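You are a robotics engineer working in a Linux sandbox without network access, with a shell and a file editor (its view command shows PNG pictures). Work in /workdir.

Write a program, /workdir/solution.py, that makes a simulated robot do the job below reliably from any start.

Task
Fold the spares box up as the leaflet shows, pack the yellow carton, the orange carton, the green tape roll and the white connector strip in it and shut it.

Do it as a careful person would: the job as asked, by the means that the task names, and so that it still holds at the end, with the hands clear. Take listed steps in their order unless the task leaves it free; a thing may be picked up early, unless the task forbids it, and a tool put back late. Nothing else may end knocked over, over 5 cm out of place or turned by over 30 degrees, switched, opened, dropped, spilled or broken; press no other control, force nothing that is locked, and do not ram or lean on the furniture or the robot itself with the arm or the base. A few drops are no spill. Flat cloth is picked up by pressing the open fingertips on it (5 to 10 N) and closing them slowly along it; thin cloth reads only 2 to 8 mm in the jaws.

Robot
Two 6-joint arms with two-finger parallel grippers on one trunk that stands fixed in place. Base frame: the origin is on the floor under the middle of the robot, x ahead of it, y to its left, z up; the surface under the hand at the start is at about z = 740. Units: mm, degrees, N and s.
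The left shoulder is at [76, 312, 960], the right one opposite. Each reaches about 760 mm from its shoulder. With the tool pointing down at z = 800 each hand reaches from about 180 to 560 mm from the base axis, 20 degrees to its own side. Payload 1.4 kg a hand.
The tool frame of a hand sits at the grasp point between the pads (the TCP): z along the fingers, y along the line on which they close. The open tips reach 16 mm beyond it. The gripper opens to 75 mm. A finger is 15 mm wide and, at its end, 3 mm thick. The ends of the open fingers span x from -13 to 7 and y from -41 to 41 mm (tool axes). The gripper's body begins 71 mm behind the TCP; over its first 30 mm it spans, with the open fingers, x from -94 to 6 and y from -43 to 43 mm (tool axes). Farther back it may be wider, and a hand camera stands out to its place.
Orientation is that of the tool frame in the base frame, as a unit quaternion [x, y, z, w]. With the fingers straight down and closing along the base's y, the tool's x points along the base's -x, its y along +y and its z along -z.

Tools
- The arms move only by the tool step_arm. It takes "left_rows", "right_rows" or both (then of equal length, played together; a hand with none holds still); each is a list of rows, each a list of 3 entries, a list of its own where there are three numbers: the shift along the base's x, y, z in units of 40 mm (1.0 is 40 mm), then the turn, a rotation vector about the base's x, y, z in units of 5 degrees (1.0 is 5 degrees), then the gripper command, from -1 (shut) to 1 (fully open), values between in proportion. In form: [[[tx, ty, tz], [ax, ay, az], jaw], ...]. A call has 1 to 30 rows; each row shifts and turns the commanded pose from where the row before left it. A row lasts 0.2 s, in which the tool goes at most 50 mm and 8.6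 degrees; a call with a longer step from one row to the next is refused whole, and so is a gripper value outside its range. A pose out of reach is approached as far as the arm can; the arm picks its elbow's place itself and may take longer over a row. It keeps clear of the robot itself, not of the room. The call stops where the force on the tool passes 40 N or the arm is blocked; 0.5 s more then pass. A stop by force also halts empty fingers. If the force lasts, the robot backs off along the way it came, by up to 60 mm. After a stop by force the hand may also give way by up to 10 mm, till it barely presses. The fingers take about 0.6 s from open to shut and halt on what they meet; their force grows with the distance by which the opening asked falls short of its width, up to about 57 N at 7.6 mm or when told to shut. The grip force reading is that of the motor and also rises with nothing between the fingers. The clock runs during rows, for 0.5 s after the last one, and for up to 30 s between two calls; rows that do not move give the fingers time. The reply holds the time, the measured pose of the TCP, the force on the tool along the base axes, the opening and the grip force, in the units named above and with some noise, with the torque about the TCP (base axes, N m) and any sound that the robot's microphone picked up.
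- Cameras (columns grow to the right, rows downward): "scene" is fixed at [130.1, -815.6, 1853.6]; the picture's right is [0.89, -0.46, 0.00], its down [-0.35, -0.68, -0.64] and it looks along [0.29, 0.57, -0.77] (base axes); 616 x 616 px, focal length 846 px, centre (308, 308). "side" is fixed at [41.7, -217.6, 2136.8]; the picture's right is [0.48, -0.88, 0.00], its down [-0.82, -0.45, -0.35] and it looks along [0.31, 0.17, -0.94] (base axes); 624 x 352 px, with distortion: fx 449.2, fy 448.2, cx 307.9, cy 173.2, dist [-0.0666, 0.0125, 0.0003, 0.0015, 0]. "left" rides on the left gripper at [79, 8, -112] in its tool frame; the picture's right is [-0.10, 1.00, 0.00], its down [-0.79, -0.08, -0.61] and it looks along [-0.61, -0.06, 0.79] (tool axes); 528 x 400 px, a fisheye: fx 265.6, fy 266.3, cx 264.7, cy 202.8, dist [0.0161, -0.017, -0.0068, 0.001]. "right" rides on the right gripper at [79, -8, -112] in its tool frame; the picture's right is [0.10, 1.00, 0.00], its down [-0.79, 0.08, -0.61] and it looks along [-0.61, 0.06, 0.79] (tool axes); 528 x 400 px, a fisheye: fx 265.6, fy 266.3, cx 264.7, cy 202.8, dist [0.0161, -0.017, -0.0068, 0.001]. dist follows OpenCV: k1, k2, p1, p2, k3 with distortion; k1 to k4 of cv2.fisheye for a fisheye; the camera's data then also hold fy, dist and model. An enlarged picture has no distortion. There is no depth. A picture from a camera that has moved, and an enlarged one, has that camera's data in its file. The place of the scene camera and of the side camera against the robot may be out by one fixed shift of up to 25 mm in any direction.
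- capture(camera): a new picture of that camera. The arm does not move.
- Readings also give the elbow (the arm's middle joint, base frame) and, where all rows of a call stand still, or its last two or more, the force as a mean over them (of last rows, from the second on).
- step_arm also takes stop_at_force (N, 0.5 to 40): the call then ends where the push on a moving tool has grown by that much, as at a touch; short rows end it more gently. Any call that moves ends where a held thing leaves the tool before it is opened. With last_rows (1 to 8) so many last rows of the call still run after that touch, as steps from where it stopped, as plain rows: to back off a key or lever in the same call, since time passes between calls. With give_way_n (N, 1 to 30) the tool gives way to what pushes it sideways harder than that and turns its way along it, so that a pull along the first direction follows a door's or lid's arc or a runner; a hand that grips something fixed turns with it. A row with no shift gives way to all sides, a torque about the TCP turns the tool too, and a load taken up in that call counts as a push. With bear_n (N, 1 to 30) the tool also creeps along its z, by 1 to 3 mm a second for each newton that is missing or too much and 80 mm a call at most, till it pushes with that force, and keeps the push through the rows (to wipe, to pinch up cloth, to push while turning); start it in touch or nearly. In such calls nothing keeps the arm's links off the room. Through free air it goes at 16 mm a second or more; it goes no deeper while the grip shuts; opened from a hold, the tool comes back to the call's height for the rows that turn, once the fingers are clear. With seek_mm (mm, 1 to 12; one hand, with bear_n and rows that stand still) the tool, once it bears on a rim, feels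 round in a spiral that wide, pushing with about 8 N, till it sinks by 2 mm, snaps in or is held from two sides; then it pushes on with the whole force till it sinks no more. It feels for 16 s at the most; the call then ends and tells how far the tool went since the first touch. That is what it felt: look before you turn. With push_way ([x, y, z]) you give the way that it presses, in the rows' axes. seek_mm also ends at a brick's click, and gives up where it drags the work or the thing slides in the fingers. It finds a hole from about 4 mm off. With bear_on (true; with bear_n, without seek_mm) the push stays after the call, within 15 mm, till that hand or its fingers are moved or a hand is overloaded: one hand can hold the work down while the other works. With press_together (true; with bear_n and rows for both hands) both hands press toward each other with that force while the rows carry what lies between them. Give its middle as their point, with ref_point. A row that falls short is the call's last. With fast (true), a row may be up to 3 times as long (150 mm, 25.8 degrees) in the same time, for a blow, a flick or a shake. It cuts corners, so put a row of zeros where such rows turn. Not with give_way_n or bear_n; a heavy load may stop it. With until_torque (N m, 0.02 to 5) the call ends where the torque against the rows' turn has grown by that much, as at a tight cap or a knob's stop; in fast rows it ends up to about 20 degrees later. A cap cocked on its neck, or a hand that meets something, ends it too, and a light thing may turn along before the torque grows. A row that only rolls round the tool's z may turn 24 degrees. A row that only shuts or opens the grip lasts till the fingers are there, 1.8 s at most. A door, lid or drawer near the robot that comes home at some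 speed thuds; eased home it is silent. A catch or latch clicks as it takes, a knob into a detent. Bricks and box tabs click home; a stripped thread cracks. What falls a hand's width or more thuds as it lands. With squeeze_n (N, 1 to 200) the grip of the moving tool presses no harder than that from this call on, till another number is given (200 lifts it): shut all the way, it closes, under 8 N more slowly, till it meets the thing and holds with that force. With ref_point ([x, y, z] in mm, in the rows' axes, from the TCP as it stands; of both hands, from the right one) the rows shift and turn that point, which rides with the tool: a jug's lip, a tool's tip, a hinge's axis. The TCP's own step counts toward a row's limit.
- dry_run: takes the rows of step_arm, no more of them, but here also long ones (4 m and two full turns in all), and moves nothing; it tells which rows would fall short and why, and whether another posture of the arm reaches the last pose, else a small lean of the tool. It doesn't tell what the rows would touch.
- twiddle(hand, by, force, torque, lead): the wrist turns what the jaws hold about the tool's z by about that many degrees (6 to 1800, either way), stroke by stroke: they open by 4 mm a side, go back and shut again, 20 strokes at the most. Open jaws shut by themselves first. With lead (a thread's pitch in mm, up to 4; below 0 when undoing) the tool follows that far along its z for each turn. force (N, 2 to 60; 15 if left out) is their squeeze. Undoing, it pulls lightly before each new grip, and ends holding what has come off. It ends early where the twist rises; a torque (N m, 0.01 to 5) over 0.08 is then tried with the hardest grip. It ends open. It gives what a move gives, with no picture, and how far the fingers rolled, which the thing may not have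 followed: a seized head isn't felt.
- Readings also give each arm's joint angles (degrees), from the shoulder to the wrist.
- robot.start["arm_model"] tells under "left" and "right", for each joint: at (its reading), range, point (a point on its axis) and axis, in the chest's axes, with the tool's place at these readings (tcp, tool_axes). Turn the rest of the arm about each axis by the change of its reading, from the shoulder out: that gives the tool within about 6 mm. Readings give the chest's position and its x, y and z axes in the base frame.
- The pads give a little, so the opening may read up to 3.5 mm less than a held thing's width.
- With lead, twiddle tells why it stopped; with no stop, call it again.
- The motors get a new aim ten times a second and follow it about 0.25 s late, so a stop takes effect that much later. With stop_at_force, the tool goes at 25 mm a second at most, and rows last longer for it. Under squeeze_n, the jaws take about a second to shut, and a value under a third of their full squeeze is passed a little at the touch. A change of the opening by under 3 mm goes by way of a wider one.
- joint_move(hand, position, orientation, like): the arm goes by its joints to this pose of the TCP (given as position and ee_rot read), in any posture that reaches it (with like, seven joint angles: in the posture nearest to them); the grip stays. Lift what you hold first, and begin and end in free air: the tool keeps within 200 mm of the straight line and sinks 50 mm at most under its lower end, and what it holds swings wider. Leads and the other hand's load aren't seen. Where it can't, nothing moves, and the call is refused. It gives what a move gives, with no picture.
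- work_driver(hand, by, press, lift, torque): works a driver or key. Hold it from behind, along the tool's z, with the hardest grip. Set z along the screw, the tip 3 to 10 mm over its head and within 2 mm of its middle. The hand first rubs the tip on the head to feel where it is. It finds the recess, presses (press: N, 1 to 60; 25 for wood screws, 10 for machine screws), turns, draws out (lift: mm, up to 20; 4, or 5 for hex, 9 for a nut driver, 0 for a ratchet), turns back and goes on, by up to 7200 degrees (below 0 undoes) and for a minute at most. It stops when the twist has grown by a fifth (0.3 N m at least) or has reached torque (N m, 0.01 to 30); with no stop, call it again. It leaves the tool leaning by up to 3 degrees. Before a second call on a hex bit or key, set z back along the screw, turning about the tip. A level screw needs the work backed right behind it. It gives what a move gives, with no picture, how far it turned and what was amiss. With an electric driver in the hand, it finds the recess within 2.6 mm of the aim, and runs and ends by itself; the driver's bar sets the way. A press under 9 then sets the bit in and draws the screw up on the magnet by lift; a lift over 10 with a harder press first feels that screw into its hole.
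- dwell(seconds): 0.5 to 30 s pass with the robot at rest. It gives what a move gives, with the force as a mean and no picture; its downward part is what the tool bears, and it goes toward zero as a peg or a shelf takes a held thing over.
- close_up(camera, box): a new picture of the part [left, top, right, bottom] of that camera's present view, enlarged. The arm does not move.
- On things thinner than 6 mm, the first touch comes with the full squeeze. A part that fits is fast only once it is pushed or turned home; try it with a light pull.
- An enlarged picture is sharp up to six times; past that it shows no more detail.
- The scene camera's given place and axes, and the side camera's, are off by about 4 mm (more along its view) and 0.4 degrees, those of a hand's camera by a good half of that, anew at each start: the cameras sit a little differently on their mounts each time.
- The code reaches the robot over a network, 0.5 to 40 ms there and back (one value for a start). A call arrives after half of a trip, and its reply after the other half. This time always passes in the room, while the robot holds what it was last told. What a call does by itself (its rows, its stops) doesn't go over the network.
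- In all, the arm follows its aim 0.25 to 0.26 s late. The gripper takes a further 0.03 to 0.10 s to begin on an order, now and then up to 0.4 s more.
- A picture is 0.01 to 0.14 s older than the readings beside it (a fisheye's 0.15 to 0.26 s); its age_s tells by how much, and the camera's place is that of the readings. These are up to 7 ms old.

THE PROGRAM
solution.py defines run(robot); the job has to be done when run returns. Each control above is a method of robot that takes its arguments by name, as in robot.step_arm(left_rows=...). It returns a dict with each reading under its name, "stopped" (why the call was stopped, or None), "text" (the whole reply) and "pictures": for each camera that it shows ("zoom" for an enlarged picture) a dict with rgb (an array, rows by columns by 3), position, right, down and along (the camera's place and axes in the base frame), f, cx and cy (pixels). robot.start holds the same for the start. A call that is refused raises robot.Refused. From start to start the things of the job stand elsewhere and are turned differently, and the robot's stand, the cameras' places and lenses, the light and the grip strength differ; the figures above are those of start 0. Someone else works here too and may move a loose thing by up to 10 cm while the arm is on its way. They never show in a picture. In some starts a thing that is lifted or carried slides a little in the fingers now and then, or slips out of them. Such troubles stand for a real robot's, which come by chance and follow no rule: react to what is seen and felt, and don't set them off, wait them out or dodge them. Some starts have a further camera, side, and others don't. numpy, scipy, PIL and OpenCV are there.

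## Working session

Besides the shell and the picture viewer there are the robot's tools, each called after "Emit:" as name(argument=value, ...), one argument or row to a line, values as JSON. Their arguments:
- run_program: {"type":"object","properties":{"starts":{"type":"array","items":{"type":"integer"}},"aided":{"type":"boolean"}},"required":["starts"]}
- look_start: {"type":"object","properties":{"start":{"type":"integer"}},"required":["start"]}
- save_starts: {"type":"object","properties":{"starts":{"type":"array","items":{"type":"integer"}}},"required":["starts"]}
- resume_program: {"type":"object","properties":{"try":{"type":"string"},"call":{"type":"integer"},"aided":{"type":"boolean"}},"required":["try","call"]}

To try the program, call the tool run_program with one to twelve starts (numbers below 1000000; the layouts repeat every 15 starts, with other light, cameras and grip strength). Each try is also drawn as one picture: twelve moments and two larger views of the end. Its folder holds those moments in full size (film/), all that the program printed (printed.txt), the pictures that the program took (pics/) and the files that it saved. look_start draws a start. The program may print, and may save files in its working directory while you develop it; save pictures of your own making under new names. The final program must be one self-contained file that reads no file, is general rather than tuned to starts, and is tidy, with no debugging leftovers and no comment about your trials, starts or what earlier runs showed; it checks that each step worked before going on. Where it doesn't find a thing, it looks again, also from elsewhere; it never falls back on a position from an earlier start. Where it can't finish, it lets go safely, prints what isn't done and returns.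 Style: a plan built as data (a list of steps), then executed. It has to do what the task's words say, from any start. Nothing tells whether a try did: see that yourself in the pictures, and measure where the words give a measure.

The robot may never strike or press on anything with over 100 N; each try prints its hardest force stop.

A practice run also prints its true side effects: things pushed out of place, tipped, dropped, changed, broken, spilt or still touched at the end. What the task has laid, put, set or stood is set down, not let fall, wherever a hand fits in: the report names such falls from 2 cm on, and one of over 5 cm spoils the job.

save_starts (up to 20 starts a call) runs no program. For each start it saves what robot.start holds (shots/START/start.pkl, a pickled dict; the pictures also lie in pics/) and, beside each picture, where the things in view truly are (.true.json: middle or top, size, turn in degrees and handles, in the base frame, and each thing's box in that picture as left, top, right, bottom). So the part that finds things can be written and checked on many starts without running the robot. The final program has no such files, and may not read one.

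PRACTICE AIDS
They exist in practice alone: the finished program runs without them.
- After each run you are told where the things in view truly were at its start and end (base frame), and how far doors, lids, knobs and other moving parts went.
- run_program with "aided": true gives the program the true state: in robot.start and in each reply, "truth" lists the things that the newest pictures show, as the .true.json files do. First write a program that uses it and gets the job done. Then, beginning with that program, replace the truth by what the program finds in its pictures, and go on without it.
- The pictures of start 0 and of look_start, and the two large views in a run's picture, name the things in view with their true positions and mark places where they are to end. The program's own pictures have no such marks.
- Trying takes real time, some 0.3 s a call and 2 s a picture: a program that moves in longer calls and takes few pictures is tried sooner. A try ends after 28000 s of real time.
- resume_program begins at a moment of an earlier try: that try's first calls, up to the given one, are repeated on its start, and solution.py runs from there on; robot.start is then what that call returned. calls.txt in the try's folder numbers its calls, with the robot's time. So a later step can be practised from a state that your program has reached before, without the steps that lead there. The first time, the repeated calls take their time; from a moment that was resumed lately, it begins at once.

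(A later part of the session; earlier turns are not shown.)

Emit:
run_program(
  starts=[255,257,260,264,265,266,267,268,269,271,273,277],
  aided=true,
)

```text
start 255: the program ran to its end; ended at 1713 s after 706 calls; force stops 1, the hardest at 40 N; side effects: none; picture: runs/142_start255/film.png
truly, at the start (base frame, mm): spares box middle [489.0, -187.0, 741.0], turned 19.0 degrees; yellow carton middle [335.0, 202.0, 749.0], turned -115.0 degrees; spares box inside top [488.0, -185.0, 743.0], turned 19.0 degrees; orange carton middle [475.0, 176.0, 749.0], turned -90.0 degrees; green tape roll middle [645.0, 43.0, 749.0], turned 128.0 degrees; white connector strip middle [571.0, 167.0, 748.0], turned -160.0 degrees; ring burr middle [355.0, 540.0, 752.0], turned -90.0 degrees; brass thumb nut middle [355.0, 465.0, 747.0], turned -90.0 degrees; spares box left back ear middle [350.0, -124.0, 741.0], turned to 0.0 degrees (shut 90.0, open 0.0); spares box left side middle [384.0, -223.0, 741.0], turned to 0.0 degrees (shut 90.0, open 0.0); coffee grinder middle [495.0, 465.0, 808.0], turned -90.0 degrees; spares box back wall middle [454.0, -87.0, 741.0], turned to -0.0 degrees (shut 90.0, open 0.0); rusty burr middle [355.0, 375.0, 755.0], turned -90.0 degrees; spares box left lid wing middle [325.0, -22.0, 741.0], turned to 0.0 degrees (shut 90.0, open 0.0); spares box left front ear middle [420.0, -325.0, 741.0], turned to -0.0 degrees (shut 90.0, open 0.0); hopper lid middle [470.0, 625.0, 754.0], turned -90.0 degrees
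truly, at the end (base frame, mm): spares box middle [397.0, -134.0, 741.0], turned 15.0 degrees; yellow carton middle [443.0, -149.0, 752.0], turned -75.0 degrees; spares box inside top [396.0, -132.0, 743.0], turned 15.0 degrees; orange carton middle [418.0, -89.0, 752.0], turned -164.0 degrees; green tape roll middle [375.0, -174.0, 752.0], turned 50.0 degrees; white connector strip middle [355.0, -108.0, 751.0], turned 107.0 degrees; rusty burr middle [355.0, 375.0, 755.0], turned -90.0 degrees; brass thumb nut middle [355.0, 465.0, 747.0], turned -90.0 degrees; ring burr middle [355.0, 540.0, 752.0], turned -90.0 degrees; new burr middle [400.0, 305.0, 755.0], turned -90.0 degrees; coffee grinder middle [495.0, 465.0, 808.0], turned -90.0 degrees; spares box left front ear middle [362.0, -225.0, 766.0], turned to 89.6 degrees (shut 90.0, open 0.0); spares box wall top middle [417.0, -210.0, 789.0], turned to 92.4 degrees (shut 90.0, open 0.0); spares box front wall middle [418.0, -213.0, 766.0], turned to 89.4 degrees (shut 90.0, open 0.0); spares box inner wall middle [416.0, -206.0, 766.0], turned to 86.8 degrees (shut 90.0, open 0.0); spares box lid flap middle [415.0, -202.0, 765.0], turned to 85.5 degrees (shut 90.0, open 0.0)
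truly, parts that move: spares box left back ear turns from 90 (shut) to 0 (open) degrees: 0 at the start, -9.7 to 153.6 on the way, 89.4 at the end; spares box left side turns from 90 (shut) to 0 (open) degrees: 0 at the start, 0 to 140.7 on the way, 89.5 at the end; spares box back wall turns from 90 (shut) to 0 (open) degrees: -0 at the start, -1.3 to 90.9 on the way, 87.5 at the end; spares box left lid wing turns from 90 (shut) to 0 (open) degrees: 0 at the start, 0 to 172 on the way, 102 at the end; spares box left front ear turns from 90 (shut) to 0 (open) degrees: -0 at the start, -9.4 to 140.2 on the way, 89.6 at the end; spares box lid turns from 90 (shut) to 0 (open) degrees: 0 at the start, -0.1 to 94.2 on the way, 94.2 at the end; spares box inner wall turns from 90 (shut) to 0 (open) degrees: 0 at the start, -0.1 to 107.6 on the way, 86.8 at the end; spares box wall top turns from 90 (shut) to 0 (open) degrees: -0 at the start, -2 to 95.6 on the way, 92.4 at the end
['CK 706 step 13']

start 257: the program ran to its end; ended at 1869 s after 782 calls; force stops 1, the hardest at 40 N; side effects: none; picture: runs/142_start257/film.png
truly, at the start (base frame, mm): spares box middle [483.0, -224.0, 741.0], turned -3.0 degrees; yellow carton middle [523.0, 201.0, 749.0], turned 176.0 degrees; spares box inside top [483.0, -223.0, 743.0], turned -3.0 degrees; orange carton middle [554.0, 128.0, 749.0], turned 44.0 degrees; green tape roll middle [410.0, 133.0, 749.0], turned 123.0 degrees; white connector strip middle [742.0, 197.0, 748.0], turned 1.0 degrees; spares box left side middle [372.0, -219.0, 741.0], turned to 0.0 degrees (shut 90.0, open 0.0); spares box left back ear middle [377.0, -114.0, 741.0], turned to 0.0 degrees (shut 90.0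, open 0.0); new burr middle [400.0, 305.0, 755.0], turned -90.0 degrees; spares box left front ear middle [368.0, -326.0, 741.0], turned to -0.0 degrees (shut 90.0, open 0.0); spares box back wall middle [488.0, -119.0, 741.0], turned to -0.0 degrees (shut 90.0, open 0.0); spares box left lid wing middle [392.0, -10.0, 741.0], turned to 0.0 degrees (shut 90.0, open 0.0); spares box lid flap middle [497.0, 78.0, 741.0], turned to 0.0 degrees (shut 90.0, open 0.0); rusty burr middle [355.0, 375.0, 755.0], turned -90.0 degrees; spares box front wall middle [478.0, -330.0, 741.0], turned to -0.0 degrees (shut 90.0, open 0.0); spares box lid middle [492.0, -18.0, 741.0], turned to 0.0 degrees (shut 90.0, open 0.0)
truly, at the end (base frame, mm): spares box middle [391.0, -115.0, 741.0], turned 14.0 degrees; yellow carton middle [407.0, -60.0, 752.0], turned 15.0 degrees; spares box inside top [391.0, -113.0, 743.0], turned 14.0 degrees; orange carton middle [340.0, -91.0, 752.0], turned -75.0 degrees; green tape roll middle [431.0, -130.0, 752.0], turned 135.0 degrees; white connector strip middle [367.0, -159.0, 751.0], turned -165.0 degrees; brass thumb nut middle [355.0, 465.0, 747.0], turned -90.0 degrees; rusty burr middle [355.0, 375.0, 755.0], turned -90.0 degrees; ring burr middle [355.0, 540.0, 752.0], turned -90.0 degrees; new burr middle [400.0, 305.0, 755.0], turned -90.0 degrees; coffee grinder middle [495.0, 465.0, 808.0], turned -90.0 degrees; spares box left front ear middle [354.0, -204.0, 766.0], turned to 89.6 degrees (shut 90.0, open 0.0); spares box wall top middle [410.0, -191.0, 789.0], turned to 94.2 degrees (shut 90.0, open 0.0); spares box front wall middle [411.0, -194.0, 766.0], turned to 89.4 degrees (shut 90.0, open 0.0); spares box inner wall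 middle [409.0, -187.0, 765.0], turned to 84.9 degrees (shut 90.0, open 0.0); spares box lid flap middle [408.0, -183.0, 763.0], turned to 84.8 degrees (shut 90.0, open 0.0)
truly, parts that move: spares box left side turns from 90 (shut) to 0 (open) degrees: 0 at the start, 0 to 139.1 on the way, 89.9 at the end; spares box left back ear turns from 90 (shut) to 0 (open) degrees: 0 at the start, -6.8 to 152.5 on the way, 89.4 at the end; spares box left front ear turns from 90 (shut) to 0 (open) degrees: -0 at the start, -6.6 to 139.6 on the way, 89.6 at the end; spares box back wall turns from 90 (shut) to 0 (open) degrees: -0 at the start, -4.9 to 90.9 on the way, 87.6 at the end; spares box left lid wing turns from 90 (shut) to 0 (open) degrees: 0 at the start, -0.2 to 169.8 on the way, 100.1 at the end; spares box lid flap turns from 90 (shut) to 0 (open) degrees: 0 at the start, 0 to 117.5 on the way, 84.8 at the end; spares box front wall turns from 90 (shut) to 0 (open) degrees: -0 at the start, -0.2 to 90.7 on the way, 89.4 at the end; spares box lid turns from 90 (shut) to 0 (open) degrees: 0 at the start, -0.6 to 95 on the way, 94.9 at the end
['CK 782 step 13']

start 260: the program ran to its end; ended at 1943 s after 800 calls; force stops 2, the hardest at 40 N; side effects: none; picture: runs/142_start260/film.png
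truly, at the start (base frame, mm): spares box middle [470.0, -282.0, 741.0], turned -6.0 degrees; yellow carton middle [394.0, 245.0, 749.0], turned -91.0 degrees; spares box inside top [471.0, -280.0, 743.0], turned -6.0 degrees; orange carton middle [607.0, 140.0, 749.0], turned 73.0 degrees; green tape roll middle [311.0, 117.0, 749.0], turned -114.0 degrees; white connector strip middle [508.0, 228.0, 748.0], turned 36.0 degrees; spares box left back ear middle [372.0, -165.0, 741.0], turned to 0.0 degrees (shut 90.0, open 0.0); spares box left side middle [360.0, -270.0, 741.0], turned to 0.0 degrees (shut 90.0, open 0.0); spares box left lid wing middle [393.0, -63.0, 741.0], turned to 0.0 degrees (shut 90.0, open 0.0); spares box back wall middle [482.0, -177.0, 741.0], turned to -0.0 degrees (shut 90.0, open 0.0); spares box lid middle [493.0, -77.0, 741.0], turned to 0.0 degrees (shut 90.0, open 0.0); spares box left front ear middle [349.0, -377.0, 741.0], turned to -0.0 degrees (shut 90.0, open 0.0); spares box right back ear middle [592.0, -189.0, 741.0], turned to 0.0 degrees (shut 90.0, open 0.0); spares box front wall middle [459.0, -387.0, 741.0], turned to -0.0 degrees (shut 90.0, open 0.0); spares box lid flap middle [503.0, 19.0, 741.0], turned to 0.0 degrees (shut 90.0, open 0.0); spares box right lid wing middle [593.0, -85.0, 741.0], turned to 0.0 degrees (shut 90.0, open 0.0)
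truly, at the end (base frame, mm): spares box middle [401.0, -182.0, 741.0], turned -8.0 degrees; yellow carton middle [360.0, -135.0, 752.0], turned 77.0 degrees; spares box inside top [401.0, -180.0, 743.0], turned -8.0 degrees; orange carton middle [435.0, -135.0, 752.0], turned 171.0 degrees; white connector strip middle [444.0, -215.0, 751.0], turned -98.0 degrees; rusty burr middle [355.0, 425.0, 755.0], turned -90.0 degrees; brass thumb nut middle [355.0, 515.0, 747.0], turned -90.0 degrees; spares box wall top middle [391.0, -260.0, 789.0], turned to 92.1 degrees (shut 90.0, open 0.0); spares box left front ear middle [334.0, -252.0, 766.0], turned to 89.6 degrees (shut 90.0, open 0.0); new burr middle [400.0, 355.0, 755.0], turned -90.0 degrees; ring burr middle [355.0, 590.0, 752.0], turned -90.0 degrees; spares box front wall middle [390.0, -263.0, 766.0], turned to 89.4 degrees (shut 90.0, open 0.0); spares box inner wall middle [391.0, -256.0, 766.0], turned to 87.0 degrees (shut 90.0, open 0.0); spares box lid flap middle [392.0, -252.0, 764.0], turned to 84.8 degrees (shut 90.0, open 0.0); coffee grinder middle [495.0, 515.0, 808.0], turned -90.0 degrees; spares box left side middle [315.0, -170.0, 766.0], turned to 89.7 degrees (shut 90.0, open 0.0)
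truly, parts that move: spares box left back ear turns from 90 (shut) to 0 (open) degrees: 0 at the start, -4.5 to 153.6 on the way, 89.4 at the end; spares box left side turns from 90 (shut) to 0 (open) degrees: 0 at the start, 0 to 137.6 on the way, 89.7 at the end; spares box left lid wing turns from 90 (shut) to 0 (open) degrees: 0 at the start, 0 to 149.7 on the way, 88.3 at the end; spares box back wall turns from 90 (shut) to 0 (open) degrees: -0 at the start, -0.8 to 91 on the way, 87.5 at the end; spares box lid turns from 90 (shut) to 0 (open) degrees: 0 at the start, -0.1 to 94.9 on the way, 94.8 at the end; spares box left front ear turns from 90 (shut) to 0 (open) degrees: -0 at the start, -4.3 to 139.7 on the way, 89.6 at the end; spares box right back ear turns from 90 (shut) to 0 (open) degrees: 0 at the start, -11.5 to 149.5 on the way, 89.4 at the end; spares box front wall turns from 90 (shut) to 0 (open) degrees: -0 at the start, -0.4 to 90.6 on the way, 89.4 at the end
['CK 800 step 13']

start 264: the program ran to its end; ended at 1698 s after 692 calls; force stops 0; side effects: none; picture: runs/142_start264/film.png
truly, at the start (base frame, mm): spares box middle [418.0, -276.0, 741.0], turned -22.0 degrees; yellow carton middle [521.0, 165.0, 749.0], turned -141.0 degrees; spares box inside top [418.0, -274.0, 743.0], turned -22.0 degrees; orange carton middle [353.0, 222.0, 749.0], turned -65.0 degrees; green tape roll middle [304.0, -20.0, 749.0], turned 19.0 degrees; white connector strip middle [407.0, 74.0, 748.0], turned -154.0 degrees; spares box left side middle [315.0, -235.0, 741.0], turned to 0.0 degrees (shut 90.0, open 0.0); spares box left back ear middle [354.0, -137.0, 741.0], turned to 0.0 degrees (shut 90.0, open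 0.0); spares box back wall middle [457.0, -177.0, 741.0], turned to -0.0 degrees (shut 90.0, open 0.0); spares box left front ear middle [276.0, -335.0, 741.0], turned to -0.0 degrees (shut 90.0, open 0.0); spares box left lid wing middle [402.0, -44.0, 741.0], turned to 0.0 degrees (shut 90.0, open 0.0); spares box front wall middle [379.0, -374.0, 741.0], turned to -0.0 degrees (shut 90.0, open 0.0); spares box lid middle [494.0, -84.0, 741.0], turned to 0.0 degrees (shut 90.0, open 0.0); spares box wall top middle [369.0, -400.0, 741.0], turned to -0.0 degrees (shut 90.0, open 0.0); spares box right side middle [521.0, -316.0, 741.0], turned to 0.0 degrees (shut 90.0, open 0.0); spares box right back ear middle [559.0, -219.0, 741.0], turned to 0.0 degrees (shut 90.0, open 0.0)
truly, at the end (base frame, mm): spares box middle [346.0, -165.0, 741.0], turned -14.0 degrees; spares box inside top [346.0, -163.0, 743.0], turned -14.0 degrees; orange carton middle [384.0, -122.0, 752.0], turned -14.0 degrees; green tape roll middle [367.0, -204.0, 752.0], turned 137.0 degrees; white connector strip middle [306.0, -124.0, 751.0], turned -103.0 degrees; rusty burr middle [305.0, 375.0, 755.0], turned -90.0 degrees; brass thumb nut middle [305.0, 465.0, 747.0], turned -90.0 degrees; coffee grinder middle [445.0, 465.0, 808.0], turned -90.0 degrees; new burr middle [350.0, 305.0, 755.0], turned -90.0 degrees; spares box wall top middle [327.0, -241.0, 789.0], turned to 91.1 degrees (shut 90.0, open 0.0); spares box front wall middle [326.0, -244.0, 766.0], turned to 89.4 degrees (shut 90.0, open 0.0); spares box left front ear middle [271.0, -227.0, 766.0], turned to 89.6 degrees (shut 90.0, open 0.0); spares box inner wall middle [327.0, -237.0, 766.0], turned to 88.1 degrees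 (shut 90.0, open 0.0); spares box lid flap middle [329.0, -233.0, 763.0], turned to 84.7 degrees (shut 90.0, open 0.0); spares box right front ear middle [382.0, -255.0, 766.0], turned to 89.6 degrees (shut 90.0, open 0.0); hopper lid middle [420.0, 625.0, 754.0], turned -90.0 degrees
truly, parts that move: spares box left side turns from 90 (shut) to 0 (open) degrees: 0 at the start, 0 to 143.6 on the way, 89.7 at the end; spares box left back ear turns from 90 (shut) to 0 (open) degrees: 0 at the start, -16.8 to 153.8 on the way, 89.4 at the end; spares box back wall turns from 90 (shut) to 0 (open) degrees: -0 at the start, -4.4 to 90.7 on the way, 87.5 at the end; spares box left front ear turns from 90 (shut) to 0 (open) degrees: -0 at the start, -16.4 to 138.8 on the way, 89.6 at the end; spares box left lid wing turns from 90 (shut) to 0 (open) degrees: 0 at the start, 0 to 157 on the way, 92.2 at the end; spares box front wall turns from 90 (shut) to 0 (open) degrees: -0 at the start, -0.2 to 90.6 on the way, 89.4 at the end; spares box lid turns from 90 (shut) to 0 (open) degrees: 0 at the start, -0.7 to 95 on the way, 94.9 at the end; spares box wall top turns from 90 (shut) to 0 (open) degrees: -0 at the start, -3.7 to 92.5 on the way, 91.1 at the end
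['CK 692 step 13']

start 265: the program ran to its end; ended at 1933 s after 812 calls; force stops 2, the hardest at 40 N; side effects: none; picture: runs/142_start265/film.png
truly, at the start (base frame, mm): spares box middle [406.0, -265.0, 741.0], turned -2.0 degrees; yellow carton middle [363.0, 164.0, 749.0], turned -159.0 degrees; spares box inside top [406.0, -264.0, 743.0], turned -2.0 degrees; orange carton middle [494.0, 104.0, 749.0], turned -81.0 degrees; green tape roll middle [266.0, -46.0, 749.0], turned -94.0 degrees; white connector strip middle [290.0, 187.0, 748.0], turned -113.0 degrees; brass thumb nut middle [305.0, 465.0, 747.0], turned -90.0 degrees; rusty burr middle [305.0, 375.0, 755.0], turned -90.0 degrees; spares box left back ear middle [299.0, -156.0, 741.0], turned to 0.0 degrees (shut 90.0, open 0.0); ring burr middle [305.0, 540.0, 752.0], turned -90.0 degrees; spares box left lid wing middle [313.0, -52.0, 741.0], turned to 0.0 degrees (shut 90.0, open 0.0); coffee grinder middle [445.0, 465.0, 808.0], turned -90.0 degrees; spares box back wall middle [409.0, -160.0, 741.0], turned to -0.0 degrees (shut 90.0, open 0.0); spares box lid middle [413.0, -59.0, 741.0], turned to 0.0 degrees (shut 90.0, open 0.0); spares box left side middle [295.0, -261.0, 741.0], turned to 0.0 degrees (shut 90.0, open 0.0); new burr middle [350.0, 305.0, 755.0], turned -90.0 degrees
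truly, at the end (base frame, mm): spares box middle [387.0, -171.0, 741.0], turned -6.0 degrees; yellow carton middle [429.0, -207.0, 752.0], turned -97.0 degrees; spares box inside top [387.0, -169.0, 743.0], turned -6.0 degrees; orange carton middle [405.0, -152.0, 752.0], turned -129.0 degrees; green tape roll middle [353.0, -130.0, 752.0], turned 104.0 degrees; white connector strip middle [354.0, -207.0, 751.0], turned 174.0 degrees; rusty burr middle [305.0, 375.0, 755.0], turned -90.0 degrees; brass thumb nut middle [305.0, 465.0, 747.0], turned -90.0 degrees; ring burr middle [305.0, 540.0, 752.0], turned -90.0 degrees; coffee grinder middle [445.0, 465.0, 808.0], turned -90.0 degrees; new burr middle [350.0, 305.0, 755.0], turned -90.0 degrees; spares box wall top middle [379.0, -249.0, 789.0], turned to 93.7 degrees (shut 90.0, open 0.0); spares box left front ear middle [322.0, -243.0, 766.0], turned to 89.6 degrees (shut 90.0, open 0.0); spares box front wall middle [378.0, -253.0, 766.0], turned to 89.4 degrees (shut 90.0, open 0.0); spares box inner wall middle [379.0, -245.0, 765.0], turned to 85.4 degrees (shut 90.0, open 0.0); spares box lid flap middle [379.0, -241.0, 763.0], turned to 84.7 degrees (shut 90.0, open 0.0)
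truly, parts that move: spares box left back ear turns from 90 (shut) to 0 (open) degrees: 0 at the start, -20.1 to 152.1 on the way, 89.4 at the end; spares box left lid wing turns from 90 (shut) to 0 (open) degrees: 0 at the start, -0.4 to 149.6 on the way, 88.2 at the end; spares box back wall turns from 90 (shut) to 0 (open) degrees: -0 at the start, -4.8 to 91.2 on the way, 87.5 at the end; spares box lid turns from 90 (shut) to 0 (open) degrees: 0 at the start, -0.4 to 94.9 on the way, 94.9 at the end; spares box left side turns from 90 (shut) to 0 (open) degrees: 0 at the start, 0 to 144.9 on the way, 89.7 at the end; spares box left front ear turns from 90 (shut) to 0 (open) degrees: -0 at the start, -19.8 to 139.9 on the way, 89.6 at the end; spares box inner wall turns from 90 (shut) to 0 (open) degrees: 0 at the start, -0.2 to 111 on the way, 85.4 at the end; spares box wall top turns from 90 (shut) to 0 (open) degrees: -0 at the start, -3.1 to 96.9 on the way, 93.7 at the end
['CK 812 step 13']
FAILED at 543 the right lid wing does not stay folded

start 266: the program ran to its end; ended at 1867 s after 776 calls; force stops 1, the hardest at 40 N; side effects: none; picture: runs/142_start266/film.png
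truly, at the start (base frame, mm): spares box middle [438.0, -382.0, 741.0], turned -20.0 degrees; yellow carton middle [374.0, 71.0, 749.0], turned -5.0 degrees; spares box inside top [438.0, -381.0, 743.0], turned -20.0 degrees; orange carton middle [445.0, -9.0, 749.0], turned 34.0 degrees; green tape roll middle [524.0, 92.0, 749.0], turned -65.0 degrees; white connector strip middle [615.0, 41.0, 748.0], turned -178.0 degrees; coffee grinder middle [445.0, 415.0, 808.0], turned -90.0 degrees; ring burr middle [305.0, 490.0, 752.0], turned -90.0 degrees; brass thumb nut middle [305.0, 415.0, 747.0], turned -90.0 degrees; hopper lid middle [420.0, 575.0, 754.0], turned -90.0 degrees; rusty burr middle [305.0, 325.0, 755.0], turned -90.0 degrees; spares box left back ear middle [370.0, -246.0, 741.0], turned to 0.0 degrees (shut 90.0, open 0.0); bean hopper middle [545.0, 565.0, 775.0], turned -90.0 degrees; spares box left side middle [334.0, -345.0, 741.0], turned to 0.0 degrees (shut 90.0, open 0.0); new burr middle [350.0, 255.0, 755.0], turned -90.0 degrees; spares box back wall middle [474.0, -283.0, 741.0], turned to -0.0 degrees (shut 90.0, open 0.0)
truly, at the end (base frame, mm): spares box middle [349.0, -176.0, 741.0], turned -10.0 degrees; yellow carton middle [312.0, -127.0, 752.0], turned -99.0 degrees; spares box inside top [349.0, -174.0, 743.0], turned -10.0 degrees; orange carton middle [305.0, -205.0, 752.0], turned -11.0 degrees; green tape roll middle [374.0, -208.0, 752.0], turned 161.0 degrees; white connector strip middle [398.0, -144.0, 751.0], turned -100.0 degrees; brass thumb nut middle [305.0, 415.0, 747.0], turned -90.0 degrees; ring burr middle [305.0, 490.0, 752.0], turned -90.0 degrees; rusty burr middle [305.0, 325.0, 755.0], turned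 -90.0 degrees; spares box wall top middle [335.0, -253.0, 790.0], turned to 81.7 degrees (shut 90.0, open 0.0); coffee grinder middle [445.0, 415.0, 808.0], turned -90.0 degrees; spares box front wall middle [334.0, -256.0, 766.0], turned to 89.5 degrees (shut 90.0, open 0.0); spares box left front ear middle [278.0, -242.0, 766.0], turned to 89.6 degrees (shut 90.0, open 0.0); spares box inner wall middle [335.0, -249.0, 767.0], turned to 97.4 degrees (shut 90.0, open 0.0); spares box lid flap middle [336.0, -245.0, 763.0], turned to 84.8 degrees (shut 90.0, open 0.0); new burr middle [350.0, 255.0, 755.0], turned -90.0 degrees
truly, parts that move: spares box left back ear turns from 90 (shut) to 0 (open) degrees: 0 at the start, 0 to 154.5 on the way, 89.6 at the end; spares box left side turns from 90 (shut) to 0 (open) degrees: 0 at the start, 0 to 134.2 on the way, 89.7 at the end; spares box back wall turns from 90 (shut) to 0 (open) degrees: -0 at the start, -1.8 to 90.8 on the way, 87.5 at the end; spares box left lid wing turns from 90 (shut) to 0 (open) degrees: 0 at the start, 0 to 156.3 on the way, 92.4 at the end; spares box left front ear turns from 90 (shut) to 0 (open) degrees: -0 at the start, -0.1 to 140.1 on the way, 89.6 at the end; spares box front wall turns from 90 (shut) to 0 (open) degrees: -0 at the start, -0.2 to 90.6 on the way, 89.5 at the end; spares box wall top turns from 90 (shut) to 0 (open) degrees: -0 at the start, -3.2 to 83.2 on the way, 81.7 at the end; spares box inner wall turns from 90 (shut) to 0 (open) degrees: 0 at the start, 0 to 109.2 on the way, 97.4 at the end
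['CK 776 step 13']

start 267: the program ran to its end; ended at 1765 s after 747 calls; force stops 3, the hardest at 40 N; side effects: none; picture: runs/142_start267/film.png
truly, at the start (base frame, mm): spares box middle [473.0, -160.0, 741.0], turned -16.0 degrees; yellow carton middle [353.0, 252.0, 749.0], turned 57.0 degrees; spares box inside top [474.0, -159.0, 743.0], turned -16.0 degrees; orange carton middle [607.0, 205.0, 749.0], turned -28.0 degrees; green tape roll middle [516.0, 237.0, 749.0], turned 76.0 degrees; white connector strip middle [432.0, 270.0, 748.0], turned 94.0 degrees; spares box left side middle [367.0, -129.0, 741.0], turned to 0.0 degrees (shut 90.0, open 0.0); spares box left back ear middle [397.0, -28.0, 741.0], turned to 0.0 degrees (shut 90.0, open 0.0); spares box left front ear middle [337.0, -232.0, 741.0], turned to -0.0 degrees (shut 90.0, open 0.0); spares box left lid wing middle [436.0, 69.0, 741.0], turned to 0.0 degrees (shut 90.0, open 0.0); new burr middle [400.0, 405.0, 755.0], turned -90.0 degrees; spares box back wall middle [503.0, -59.0, 741.0], turned to -0.0 degrees (shut 90.0, open 0.0); rusty burr middle [355.0, 475.0, 755.0], turned -90.0 degrees; spares box front wall middle [443.0, -262.0, 741.0], turned to -0.0 degrees (shut 90.0, open 0.0); spares box lid flap middle [559.0, 129.0, 741.0], turned to 0.0 degrees (shut 90.0, open 0.0); spares box lid middle [532.0, 37.0, 741.0], turned to 0.0 degrees (shut 90.0, open 0.0)
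truly, at the end (base frame, mm): spares box middle [406.0, -145.0, 741.0], turned 12.0 degrees; yellow carton middle [449.0, -162.0, 752.0], turned 102.0 degrees; spares box inside top [406.0, -143.0, 743.0], turned 12.0 degrees; orange carton middle [423.0, -102.0, 752.0], turned -17.0 degrees; green tape roll middle [380.0, -186.0, 752.0], turned -79.0 degrees; white connector strip middle [348.0, -117.0, 751.0], turned -77.0 degrees; rusty burr middle [355.0, 475.0, 755.0], turned -90.0 degrees; new burr middle [400.0, 405.0, 755.0], turned -90.0 degrees; brass thumb nut middle [355.0, 565.0, 747.0], turned -90.0 degrees; spares box left front ear middle [367.0, -234.0, 766.0], turned to 89.6 degrees (shut 90.0, open 0.0); ring burr middle [355.0, 640.0, 752.0], turned -90.0 degrees; coffee grinder middle [495.0, 565.0, 808.0], turned -90.0 degrees; spares box wall top middle [423.0, -222.0, 789.0], turned to 92.0 degrees (shut 90.0, open 0.0); spares box front wall middle [423.0, -225.0, 766.0], turned to 89.4 degrees (shut 90.0, open 0.0); spares box inner wall middle [422.0, -218.0, 766.0], turned to 87.3 degrees (shut 90.0, open 0.0); spares box lid flap middle [421.0, -214.0, 767.0], turned to 85.8 degrees (shut 90.0, open 0.0)
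truly, parts that move: spares box left side turns from 90 (shut) to 0 (open) degrees: 0 at the start, 0 to 141.5 on the way, 89.8 at the end; spares box left back ear turns from 90 (shut) to 0 (open) degrees: 0 at the start, -11.5 to 150.2 on the way, 89.4 at the end; spares box left front ear turns from 90 (shut) to 0 (open) degrees: -0 at the start, -11.2 to 140.5 on the way, 89.6 at the end; spares box left lid wing turns from 90 (shut) to 0 (open) degrees: 0 at the start, 0 to 161.3 on the way, 95.3 at the end; spares box back wall turns from 90 (shut) to 0 (open) degrees: -0 at the start, -5.4 to 90.8 on the way, 87.5 at the end; spares box front wall turns from 90 (shut) to 0 (open) degrees: -0 at the start, -0.8 to 90.5 on the way, 89.4 at the end; spares box lid flap turns from 90 (shut) to 0 (open) degrees: 0 at the start, 0 to 119.5 on the way, 85.8 at the end; spares box lid turns from 90 (shut) to 0 (open) degrees: 0 at the start, -0.1 to 93.8 on the way, 93.8 at the end
['CK 747 step 13']

start 268: the program ran to its end; ended at 1670 s after 688 calls; force stops 1, the hardest at 40 N; side effects: none; picture: runs/142_start268/film.png
truly, at the start (base frame, mm): spares box middle [417.0, -60.0, 741.0], turned -160.0 degrees; yellow carton middle [424.0, 275.0, 749.0], turned 62.0 degrees; spares box inside top [417.0, -62.0, 743.0], turned -160.0 degrees; orange carton middle [338.0, 176.0, 749.0], turned 48.0 degrees; green tape roll middle [539.0, 280.0, 749.0], turned -80.0 degrees; white connector strip middle [645.0, 115.0, 748.0], turned 134.0 degrees; spares box right side middle [313.0, -98.0, 741.0], turned to 0.0 degrees (shut 90.0, open 0.0); spares box right front ear middle [276.0, 3.0, 741.0], turned to -0.0 degrees (shut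 90.0, open 0.0); spares box front wall middle [380.0, 39.0, 741.0], turned to -0.0 degrees (shut 90.0, open 0.0); spares box right back ear middle [349.0, -197.0, 741.0], turned to 0.0 degrees (shut 90.0, open 0.0); spares box wall top middle [371.0, 65.0, 741.0], turned to -0.0 degrees (shut 90.0, open 0.0); rusty burr middle [355.0, 525.0, 755.0], turned -90.0 degrees; spares box inner wall middle [361.0, 90.0, 741.0], turned to 0.0 degrees (shut 90.0, open 0.0); new burr middle [400.0, 455.0, 755.0], turned -90.0 degrees; brass thumb nut middle [355.0, 615.0, 747.0], turned -90.0 degrees; spares box back wall middle [453.0, -160.0, 741.0], turned to -0.0 degrees (shut 90.0, open 0.0)
truly, at the end (base frame, mm): spares box middle [422.0, 0.0, 741.0], turned -179.0 degrees; yellow carton middle [442.0, 34.0, 752.0], turned 4.0 degrees; orange carton middle [377.0, 20.0, 752.0], turned -89.0 degrees; green tape roll middle [404.0, -43.0, 752.0], turned -118.0 degrees; white connector strip middle [463.0, -32.0, 751.0], turned 91.0 degrees; rusty burr middle [355.0, 525.0, 755.0], turned -90.0 degrees; new burr middle [400.0, 455.0, 755.0], turned -90.0 degrees; brass thumb nut middle [355.0, 615.0, 747.0], turned -90.0 degrees; coffee grinder middle [495.0, 615.0, 808.0], turned -90.0 degrees; scrap tray middle [540.0, 450.0, 751.0], turned -90.0 degrees; ring burr middle [355.0, 690.0, 752.0], turned -90.0 degrees; spares box right front ear middle [364.0, 77.0, 765.0], turned to 89.6 degrees (shut 90.0, open 0.0); spares box wall top middle [421.0, 78.0, 789.0], turned to 93.3 degrees (shut 90.0, open 0.0); spares box right back ear middle [364.0, -80.0, 765.0], turned to 89.5 degrees (shut 90.0, open 0.0); spares box front wall middle [421.0, 81.0, 766.0], turned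 to 89.4 degrees (shut 90.0, open 0.0); spares box inner wall middle [421.0, 74.0, 765.0], turned to 85.9 degrees (shut 90.0, open 0.0)
truly, parts that move: spares box right side turns from 90 (shut) to 0 (open) degrees: 0 at the start, 0 to 133.5 on the way, 91 at the end; spares box right front ear turns from 90 (shut) to 0 (open) degrees: -0 at the start, -0.3 to 140.3 on the way, 89.6 at the end; spares box front wall turns from 90 (shut) to 0 (open) degrees: -0 at the start, -1.2 to 90.5 on the way, 89.4 at the end; spares box right back ear turns from 90 (shut) to 0 (open) degrees: 0 at the start, 0 to 153.4 on the way, 89.5 at the end; spares box wall top turns from 90 (shut) to 0 (open) degrees: -0 at the start, -2.3 to 97.5 on the way, 93.3 at the end; spares box inner wall turns from 90 (shut) to 0 (open) degrees: 0 at the start, -0.1 to 111.5 on the way, 85.9 at the end; spares box back wall turns from 90 (shut) to 0 (open) degrees: -0 at the start, -1.2 to 91.1 on the way, 87.6 at the end; spares box right lid wing turns from 90 (shut) to 0 (open) degrees: 0 at the start, 0 to 148.4 on the way, 88.6 at the end
['CK 688 step 13']

start 269: the program ran to its end; ended at 1797 s after 752 calls; force stops 1, the hardest at 40 N; side effects: none; picture: runs/142_start269/film.png
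truly, at the start (base frame, mm): spares box middle [443.0, -263.0, 741.0], turned -14.0 degrees; yellow carton middle [357.0, 113.0, 749.0], turned 131.0 degrees; spares box inside top [443.0, -261.0, 743.0], turned -14.0 degrees; orange carton middle [723.0, 91.0, 749.0], turned -16.0 degrees; green tape roll middle [465.0, 114.0, 749.0], turned 155.0 degrees; white connector strip middle [542.0, 188.0, 748.0], turned -163.0 degrees; spares box left back ear middle [361.0, -134.0, 741.0], turned to 0.0 degrees (shut 90.0, open 0.0); rusty burr middle [355.0, 425.0, 755.0], turned -90.0 degrees; spares box left side middle [335.0, -236.0, 741.0], turned to 0.0 degrees (shut 90.0, open 0.0); brass thumb nut middle [355.0, 515.0, 747.0], turned -90.0 degrees; spares box left lid wing middle [396.0, -36.0, 741.0], turned to 0.0 degrees (shut 90.0, open 0.0); new burr middle [400.0, 355.0, 755.0], turned -90.0 degrees; spares box back wall middle [468.0, -160.0, 741.0], turned to -0.0 degrees (shut 90.0, open 0.0); ring burr middle [355.0, 590.0, 752.0], turned -90.0 degrees; coffee grinder middle [495.0, 515.0, 808.0], turned -90.0 degrees; spares box left front ear middle [309.0, -341.0, 741.0], turned to -0.0 degrees (shut 90.0, open 0.0)
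truly, at the end (base frame, mm): spares box middle [377.0, -171.0, 741.0], turned 1.0 degrees; yellow carton middle [344.0, -204.0, 752.0], turned -179.0 degrees; spares box inside top [377.0, -169.0, 743.0], turned 1.0 degrees; orange carton middle [402.0, -114.0, 752.0], turned 2.0 degrees; green tape roll middle [413.0, -201.0, 752.0], turned 38.0 degrees; white connector strip middle [325.0, -143.0, 751.0], turned -90.0 degrees; rusty burr middle [355.0, 425.0, 755.0], turned -90.0 degrees; brass thumb nut middle [355.0, 515.0, 747.0], turned -90.0 degrees; new burr middle [400.0, 355.0, 755.0], turned -90.0 degrees; spares box left front ear middle [321.0, -250.0, 766.0], turned to 89.6 degrees (shut 90.0, open 0.0); spares box wall top middle [378.0, -249.0, 789.0], turned to 92.1 degrees (shut 90.0, open 0.0); ring burr middle [355.0, 590.0, 752.0], turned -90.0 degrees; spares box front wall middle [378.0, -252.0, 766.0], turned to 89.4 degrees (shut 90.0, open 0.0); spares box inner wall middle [378.0, -245.0, 766.0], turned to 87.1 degrees (shut 90.0, open 0.0); spares box lid flap middle [378.0, -241.0, 763.0], turned to 84.7 degrees (shut 90.0, open 0.0); coffee grinder middle [495.0, 515.0, 808.0], turned -90.0 degrees
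truly, parts that move: spares box left back ear turns from 90 (shut) to 0 (open) degrees: 0 at the start, -9.7 to 152.9 on the way, 89.4 at the end; spares box left side turns from 90 (shut) to 0 (open) degrees: 0 at the start, 0 to 140.7 on the way, 89.7 at the end; spares box left lid wing turns from 90 (shut) to 0 (open) degrees: 0 at the start, 0 to 154.2 on the way, 91.3 at the end; spares box back wall turns from 90 (shut) to 0 (open) degrees: -0 at the start, -4.4 to 90.7 on the way, 87.5 at the end; spares box left front ear turns from 90 (shut) to 0 (open) degrees: -0 at the start, -9.5 to 139.6 on the way, 89.6 at the end; spares box inner wall turns from 90 (shut) to 0 (open) degrees: 0 at the start, 0 to 109.6 on the way, 87.1 at the end; spares box wall top turns from 90 (shut) to 0 (open) degrees: -0 at the start, -2.1 to 97.5 on the way, 92.1 at the end; spares box front wall turns from 90 (shut) to 0 (open) degrees: -0 at the start, -0.2 to 92.4 on the way, 89.4 at the end
['CK 752 step 13']

start 271: the program ran to its end; ended at 1772 s after 714 calls; force stops 1, the hardest at 40 N; side effects: none; picture: runs/142_start271/film.png
truly, at the start (base frame, mm): spares box middle [448.0, -332.0, 741.0], turned 18.0 degrees; yellow carton middle [675.0, 52.0, 749.0], turned -114.0 degrees; spares box inside top [448.0, -330.0, 743.0], turned 18.0 degrees; orange carton middle [428.0, 148.0, 749.0], turned -177.0 degrees; green tape roll middle [299.0, 195.0, 749.0], turned 113.0 degrees; white connector strip middle [532.0, -15.0, 748.0], turned 72.0 degrees; coffee grinder middle [445.0, 415.0, 808.0], turned -90.0 degrees; ring burr middle [305.0, 490.0, 752.0], turned -90.0 degrees; spares box left back ear middle [311.0, -265.0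, 741.0], turned to 0.0 degrees (shut 90.0, open 0.0); brass thumb nut middle [305.0, 415.0, 747.0], turned -90.0 degrees; spares box left lid wing middle [289.0, -163.0, 741.0], turned to 0.0 degrees (shut 90.0, open 0.0); spares box back wall middle [416.0, -231.0, 741.0], turned to -0.0 degrees (shut 90.0, open 0.0); hopper lid middle [420.0, 575.0, 754.0], turned -90.0 degrees; spares box lid middle [385.0, -135.0, 741.0], turned to 0.0 degrees (shut 90.0, open 0.0); spares box left side middle [343.0, -366.0, 741.0], turned to 0.0 degrees (shut 90.0, open 0.0); rusty burr middle [305.0, 325.0, 755.0], turned -90.0 degrees
truly, at the end (base frame, mm): spares box middle [340.0, -202.0, 741.0], turned -16.0 degrees; yellow carton middle [383.0, -158.0, 752.0], turned -17.0 degrees; spares box inside top [341.0, -201.0, 743.0], turned -16.0 degrees; orange carton middle [369.0, -234.0, 752.0], turned 76.0 degrees; green tape roll middle [319.0, -142.0, 752.0], turned -75.0 degrees; white connector strip middle [301.0, -233.0, 751.0], turned -16.0 degrees; brass thumb nut middle [305.0, 415.0, 747.0], turned -90.0 degrees; ring burr middle [305.0, 490.0, 752.0], turned -90.0 degrees; rusty burr middle [305.0, 325.0, 755.0], turned -90.0 degrees; spares box wall top middle [318.0, -278.0, 789.0], turned to 94.3 degrees (shut 90.0, open 0.0); coffee grinder middle [445.0, 415.0, 808.0], turned -90.0 degrees; spares box front wall middle [317.0, -281.0, 766.0], turned to 89.4 degrees (shut 90.0, open 0.0); spares box inner wall middle [319.0, -274.0, 765.0], turned to 84.8 degrees (shut 90.0, open 0.0); spares box left front ear middle [263.0, -261.0, 766.0], turned to 89.6 degrees (shut 90.0, open 0.0); spares box lid flap middle [321.0, -270.0, 763.0], turned to 84.7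 degrees (shut 90.0, open 0.0); spares box right front ear middle [373.0, -294.0, 765.0], turned to 89.6 degrees (shut 90.0, open 0.0)
truly, parts that move: spares box left back ear turns from 90 (shut) to 0 (open) degrees: 0 at the start, -10.8 to 152.7 on the way, 89.4 at the end; spares box left lid wing turns from 90 (shut) to 0 (open) degrees: 0 at the start, 0 to 152.1 on the way, 89.2 at the end; spares box back wall turns from 90 (shut) to 0 (open) degrees: -0 at the start, -3.6 to 90.6 on the way, 87.5 at the end; spares box lid turns from 90 (shut) to 0 (open) degrees: 0 at the start, -0.3 to 94.9 on the way, 94.9 at the end; spares box left side turns from 90 (shut) to 0 (open) degrees: 0 at the start, 0 to 141.3 on the way, 89.7 at the end; spares box lid flap turns from 90 (shut) to 0 (open) degrees: 0 at the start, 0 to 118.4 on the way, 84.7 at the end; spares box left front ear turns from 90 (shut) to 0 (open) degrees: -0 at the start, -10.6 to 139.9 on the way, 89.6 at the end; spares box front wall turns from 90 (shut) to 0 (open) degrees: -0 at the start, -0.2 to 90.8 on the way, 89.4 at the end
['CK 714 step 13']

start 273: the program ran to its end; ended at 1659 s after 669 calls; force stops 0; side effects: none; picture: runs/142_start273/film.png
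truly, at the start (base frame, mm): spares box middle [499.0, -97.0, 741.0], turned 148.0 degrees; yellow carton middle [413.0, 240.0, 749.0], turned 50.0 degrees; spares box inside top [499.0, -98.0, 743.0], turned 148.0 degrees; orange carton middle [531.0, 209.0, 749.0], turned 5.0 degrees; green tape roll middle [404.0, 168.0, 749.0], turned -93.0 degrees; white connector strip middle [597.0, 140.0, 748.0], turned 124.0 degrees; spares box right back ear middle [350.0, -128.0, 741.0], turned to 0.0 degrees (shut 90.0, open 0.0); spares box right side middle [405.0, -39.0, 741.0], turned to 0.0 degrees (shut 90.0, open 0.0); spares box right lid wing middle [304.0, -222.0, 741.0], turned to 0.0 degrees (shut 90.0, open 0.0); spares box back wall middle [444.0, -187.0, 741.0], turned to -0.0 degrees (shut 90.0, open 0.0); spares box right front ear middle [462.0, 53.0, 741.0], turned to -0.0 degrees (shut 90.0, open 0.0); spares box lid middle [391.0, -272.0, 741.0], turned to 0.0 degrees (shut 90.0, open 0.0); new burr middle [400.0, 405.0, 755.0], turned -90.0 degrees; spares box front wall middle [555.0, -7.0, 741.0], turned to -0.0 degrees (shut 90.0, open 0.0); spares box lid flap middle [341.0, -354.0, 741.0], turned to 0.0 degrees (shut 90.0, open 0.0); rusty burr middle [355.0, 475.0, 755.0], turned -90.0 degrees
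truly, at the end (base frame, mm): spares box middle [441.0, 21.0, 741.0], turned 176.0 degrees; yellow carton middle [403.0, 56.0, 752.0], turned -94.0 degrees; spares box inside top [441.0, 19.0, 743.0], turned 176.0 degrees; orange carton middle [467.0, 58.0, 752.0], turned -4.0 degrees; green tape roll middle [406.0, -20.0, 752.0], turned -71.0 degrees; white connector strip middle [487.0, -18.0, 751.0], turned 87.0 degrees; rusty burr middle [355.0, 475.0, 755.0], turned -90.0 degrees; new burr middle [400.0, 405.0, 755.0], turned -90.0 degrees; brass thumb nut middle [355.0, 565.0, 747.0], turned -90.0 degrees; ring burr middle [355.0, 640.0, 752.0], turned -90.0 degrees; coffee grinder middle [495.0, 565.0, 808.0], turned -90.0 degrees; scrap tray middle [540.0, 400.0, 751.0], turned -90.0 degrees; spares box right front ear middle [390.0, 104.0, 766.0], turned to 89.6 degrees (shut 90.0, open 0.0); spares box wall top middle [447.0, 99.0, 789.0], turned to 93.0 degrees (shut 90.0, open 0.0); hopper lid middle [470.0, 725.0, 754.0], turned -90.0 degrees; spares box front wall middle [448.0, 103.0, 766.0], turned to 89.4 degrees (shut 90.0, open 0.0)
truly, parts that move: spares box right back ear turns from 90 (shut) to 0 (open) degrees: 0 at the start, -11.7 to 153.1 on the way, 89.4 at the end; spares box right side turns from 90 (shut) to 0 (open) degrees: 0 at the start, 0 to 141.7 on the way, 89.9 at the end; spares box right lid wing turns from 90 (shut) to 0 (open) degrees: 0 at the start, 0 to 151.5 on the way, 88.9 at the end; spares box back wall turns from 90 (shut) to 0 (open) degrees: -0 at the start, -1.1 to 90.7 on the way, 87.5 at the end; spares box right front ear turns from 90 (shut) to 0 (open) degrees: -0 at the start, -11.4 to 140.2 on the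 way, 89.6 at the end; spares box lid turns from 90 (shut) to 0 (open) degrees: 0 at the start, -1 to 95 on the way, 94.9 at the end; spares box front wall turns from 90 (shut) to 0 (open) degrees: -0 at the start, -0.4 to 90.5 on the way, 89.4 at the end; spares box lid flap turns from 90 (shut) to 0 (open) degrees: 0 at the start, 0 to 109.2 on the way, 84.7 at the end
['CK 669 step 13']

start 277: the program ran to its end; ended at 1900 s after 802 calls; force stops 2, the hardest at 40 N; side effects: none; picture: runs/142_start277/film.png
truly, at the start (base frame, mm): spares box middle [487.0, -249.0, 741.0], turned -20.0 degrees; yellow carton middle [537.0, 178.0, 749.0], turned 167.0 degrees; spares box inside top [488.0, -248.0, 743.0], turned -20.0 degrees; orange carton middle [496.0, 292.0, 749.0], turned -88.0 degrees; green tape roll middle [340.0, 126.0, 749.0], turned 28.0 degrees; white connector strip middle [610.0, 119.0, 748.0], turned 164.0 degrees; ring burr middle [405.0, 590.0, 752.0], turned -90.0 degrees; brass thumb nut middle [405.0, 515.0, 747.0], turned -90.0 degrees; rusty burr middle [405.0, 425.0, 755.0], turned -90.0 degrees; coffee grinder middle [545.0, 515.0, 808.0], turned -90.0 degrees; spares box left back ear middle [420.0, -112.0, 741.0], turned to 0.0 degrees (shut 90.0, open 0.0); spares box left side middle [384.0, -211.0, 741.0], turned to 0.0 degrees (shut 90.0, open 0.0); new burr middle [450.0, 355.0, 755.0], turned -90.0 degrees; hopper lid middle [520.0, 675.0, 754.0], turned -90.0 degrees; spares box left lid wing middle [466.0, -18.0, 741.0], turned to 0.0 degrees (shut 90.0, open 0.0); spares box left front ear middle [346.0, -312.0, 741.0], turned to -0.0 degrees (shut 90.0, open 0.0)
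truly, at the end (base frame, mm): spares box middle [407.0, -127.0, 741.0], turned -2.0 degrees; yellow carton middle [449.0, -154.0, 752.0], turned 89.0 degrees; spares box inside top [407.0, -126.0, 743.0], turned -2.0 degrees; orange carton middle [433.0, -82.0, 752.0], turned 172.0 degrees; green tape roll middle [369.0, -156.0, 752.0], turned -142.0 degrees; white connector strip middle [357.0, -99.0, 751.0], turned 88.0 degrees; rusty burr middle [405.0, 425.0, 755.0], turned -90.0 degrees; brass thumb nut middle [405.0, 515.0, 747.0], turned -90.0 degrees; new burr middle [450.0, 355.0, 755.0], turned -90.0 degrees; ring burr middle [405.0, 590.0, 752.0], turned -90.0 degrees; spares box left front ear middle [347.0, -204.0, 765.0], turned to 89.6 degrees (shut 90.0, open 0.0); spares box wall top middle [404.0, -206.0, 789.0], turned to 93.8 degrees (shut 90.0, open 0.0); spares box front wall middle [404.0, -209.0, 766.0], turned to 89.4 degrees (shut 90.0, open 0.0); spares box inner wall middle [404.0, -202.0, 765.0], turned to 85.3 degrees (shut 90.0, open 0.0); spares box lid flap middle [404.0, -197.0, 763.0], turned to 84.7 degrees (shut 90.0, open 0.0); coffee grinder middle [545.0, 515.0, 808.0], turned -90.0 degrees
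truly, parts that move: spares box left back ear turns from 90 (shut) to 0 (open) degrees: 0 at the start, -6.9 to 151.8 on the way, 89.4 at the end; spares box left side turns from 90 (shut) to 0 (open) degrees: 0 at the start, 0 to 139.4 on the way, 90.3 at the end; spares box left lid wing turns from 90 (shut) to 0 (open) degrees: 0 at the start, 0 to 155.5 on the way, 92.1 at the end; spares box left front ear turns from 90 (shut) to 0 (open) degrees: -0 at the start, -6.7 to 139.6 on the way, 89.6 at the end; spares box back wall turns from 90 (shut) to 0 (open) degrees: -0 at the start, -3 to 91.2 on the way, 87.5 at the end; spares box inner wall turns from 90 (shut) to 0 (open) degrees: 0 at the start, -0.1 to 110.9 on the way, 85.3 at the end; spares box wall top turns from 90 (shut) to 0 (open) degrees: -0 at the start, -3.5 to 97.1 on the way, 93.8 at the end; spares box front wall turns from 90 (shut) to 0 (open) degrees: -0 at the start, -0.3 to 91.2 on the way, 89.4 at the end
['CK 802 step 13']
```

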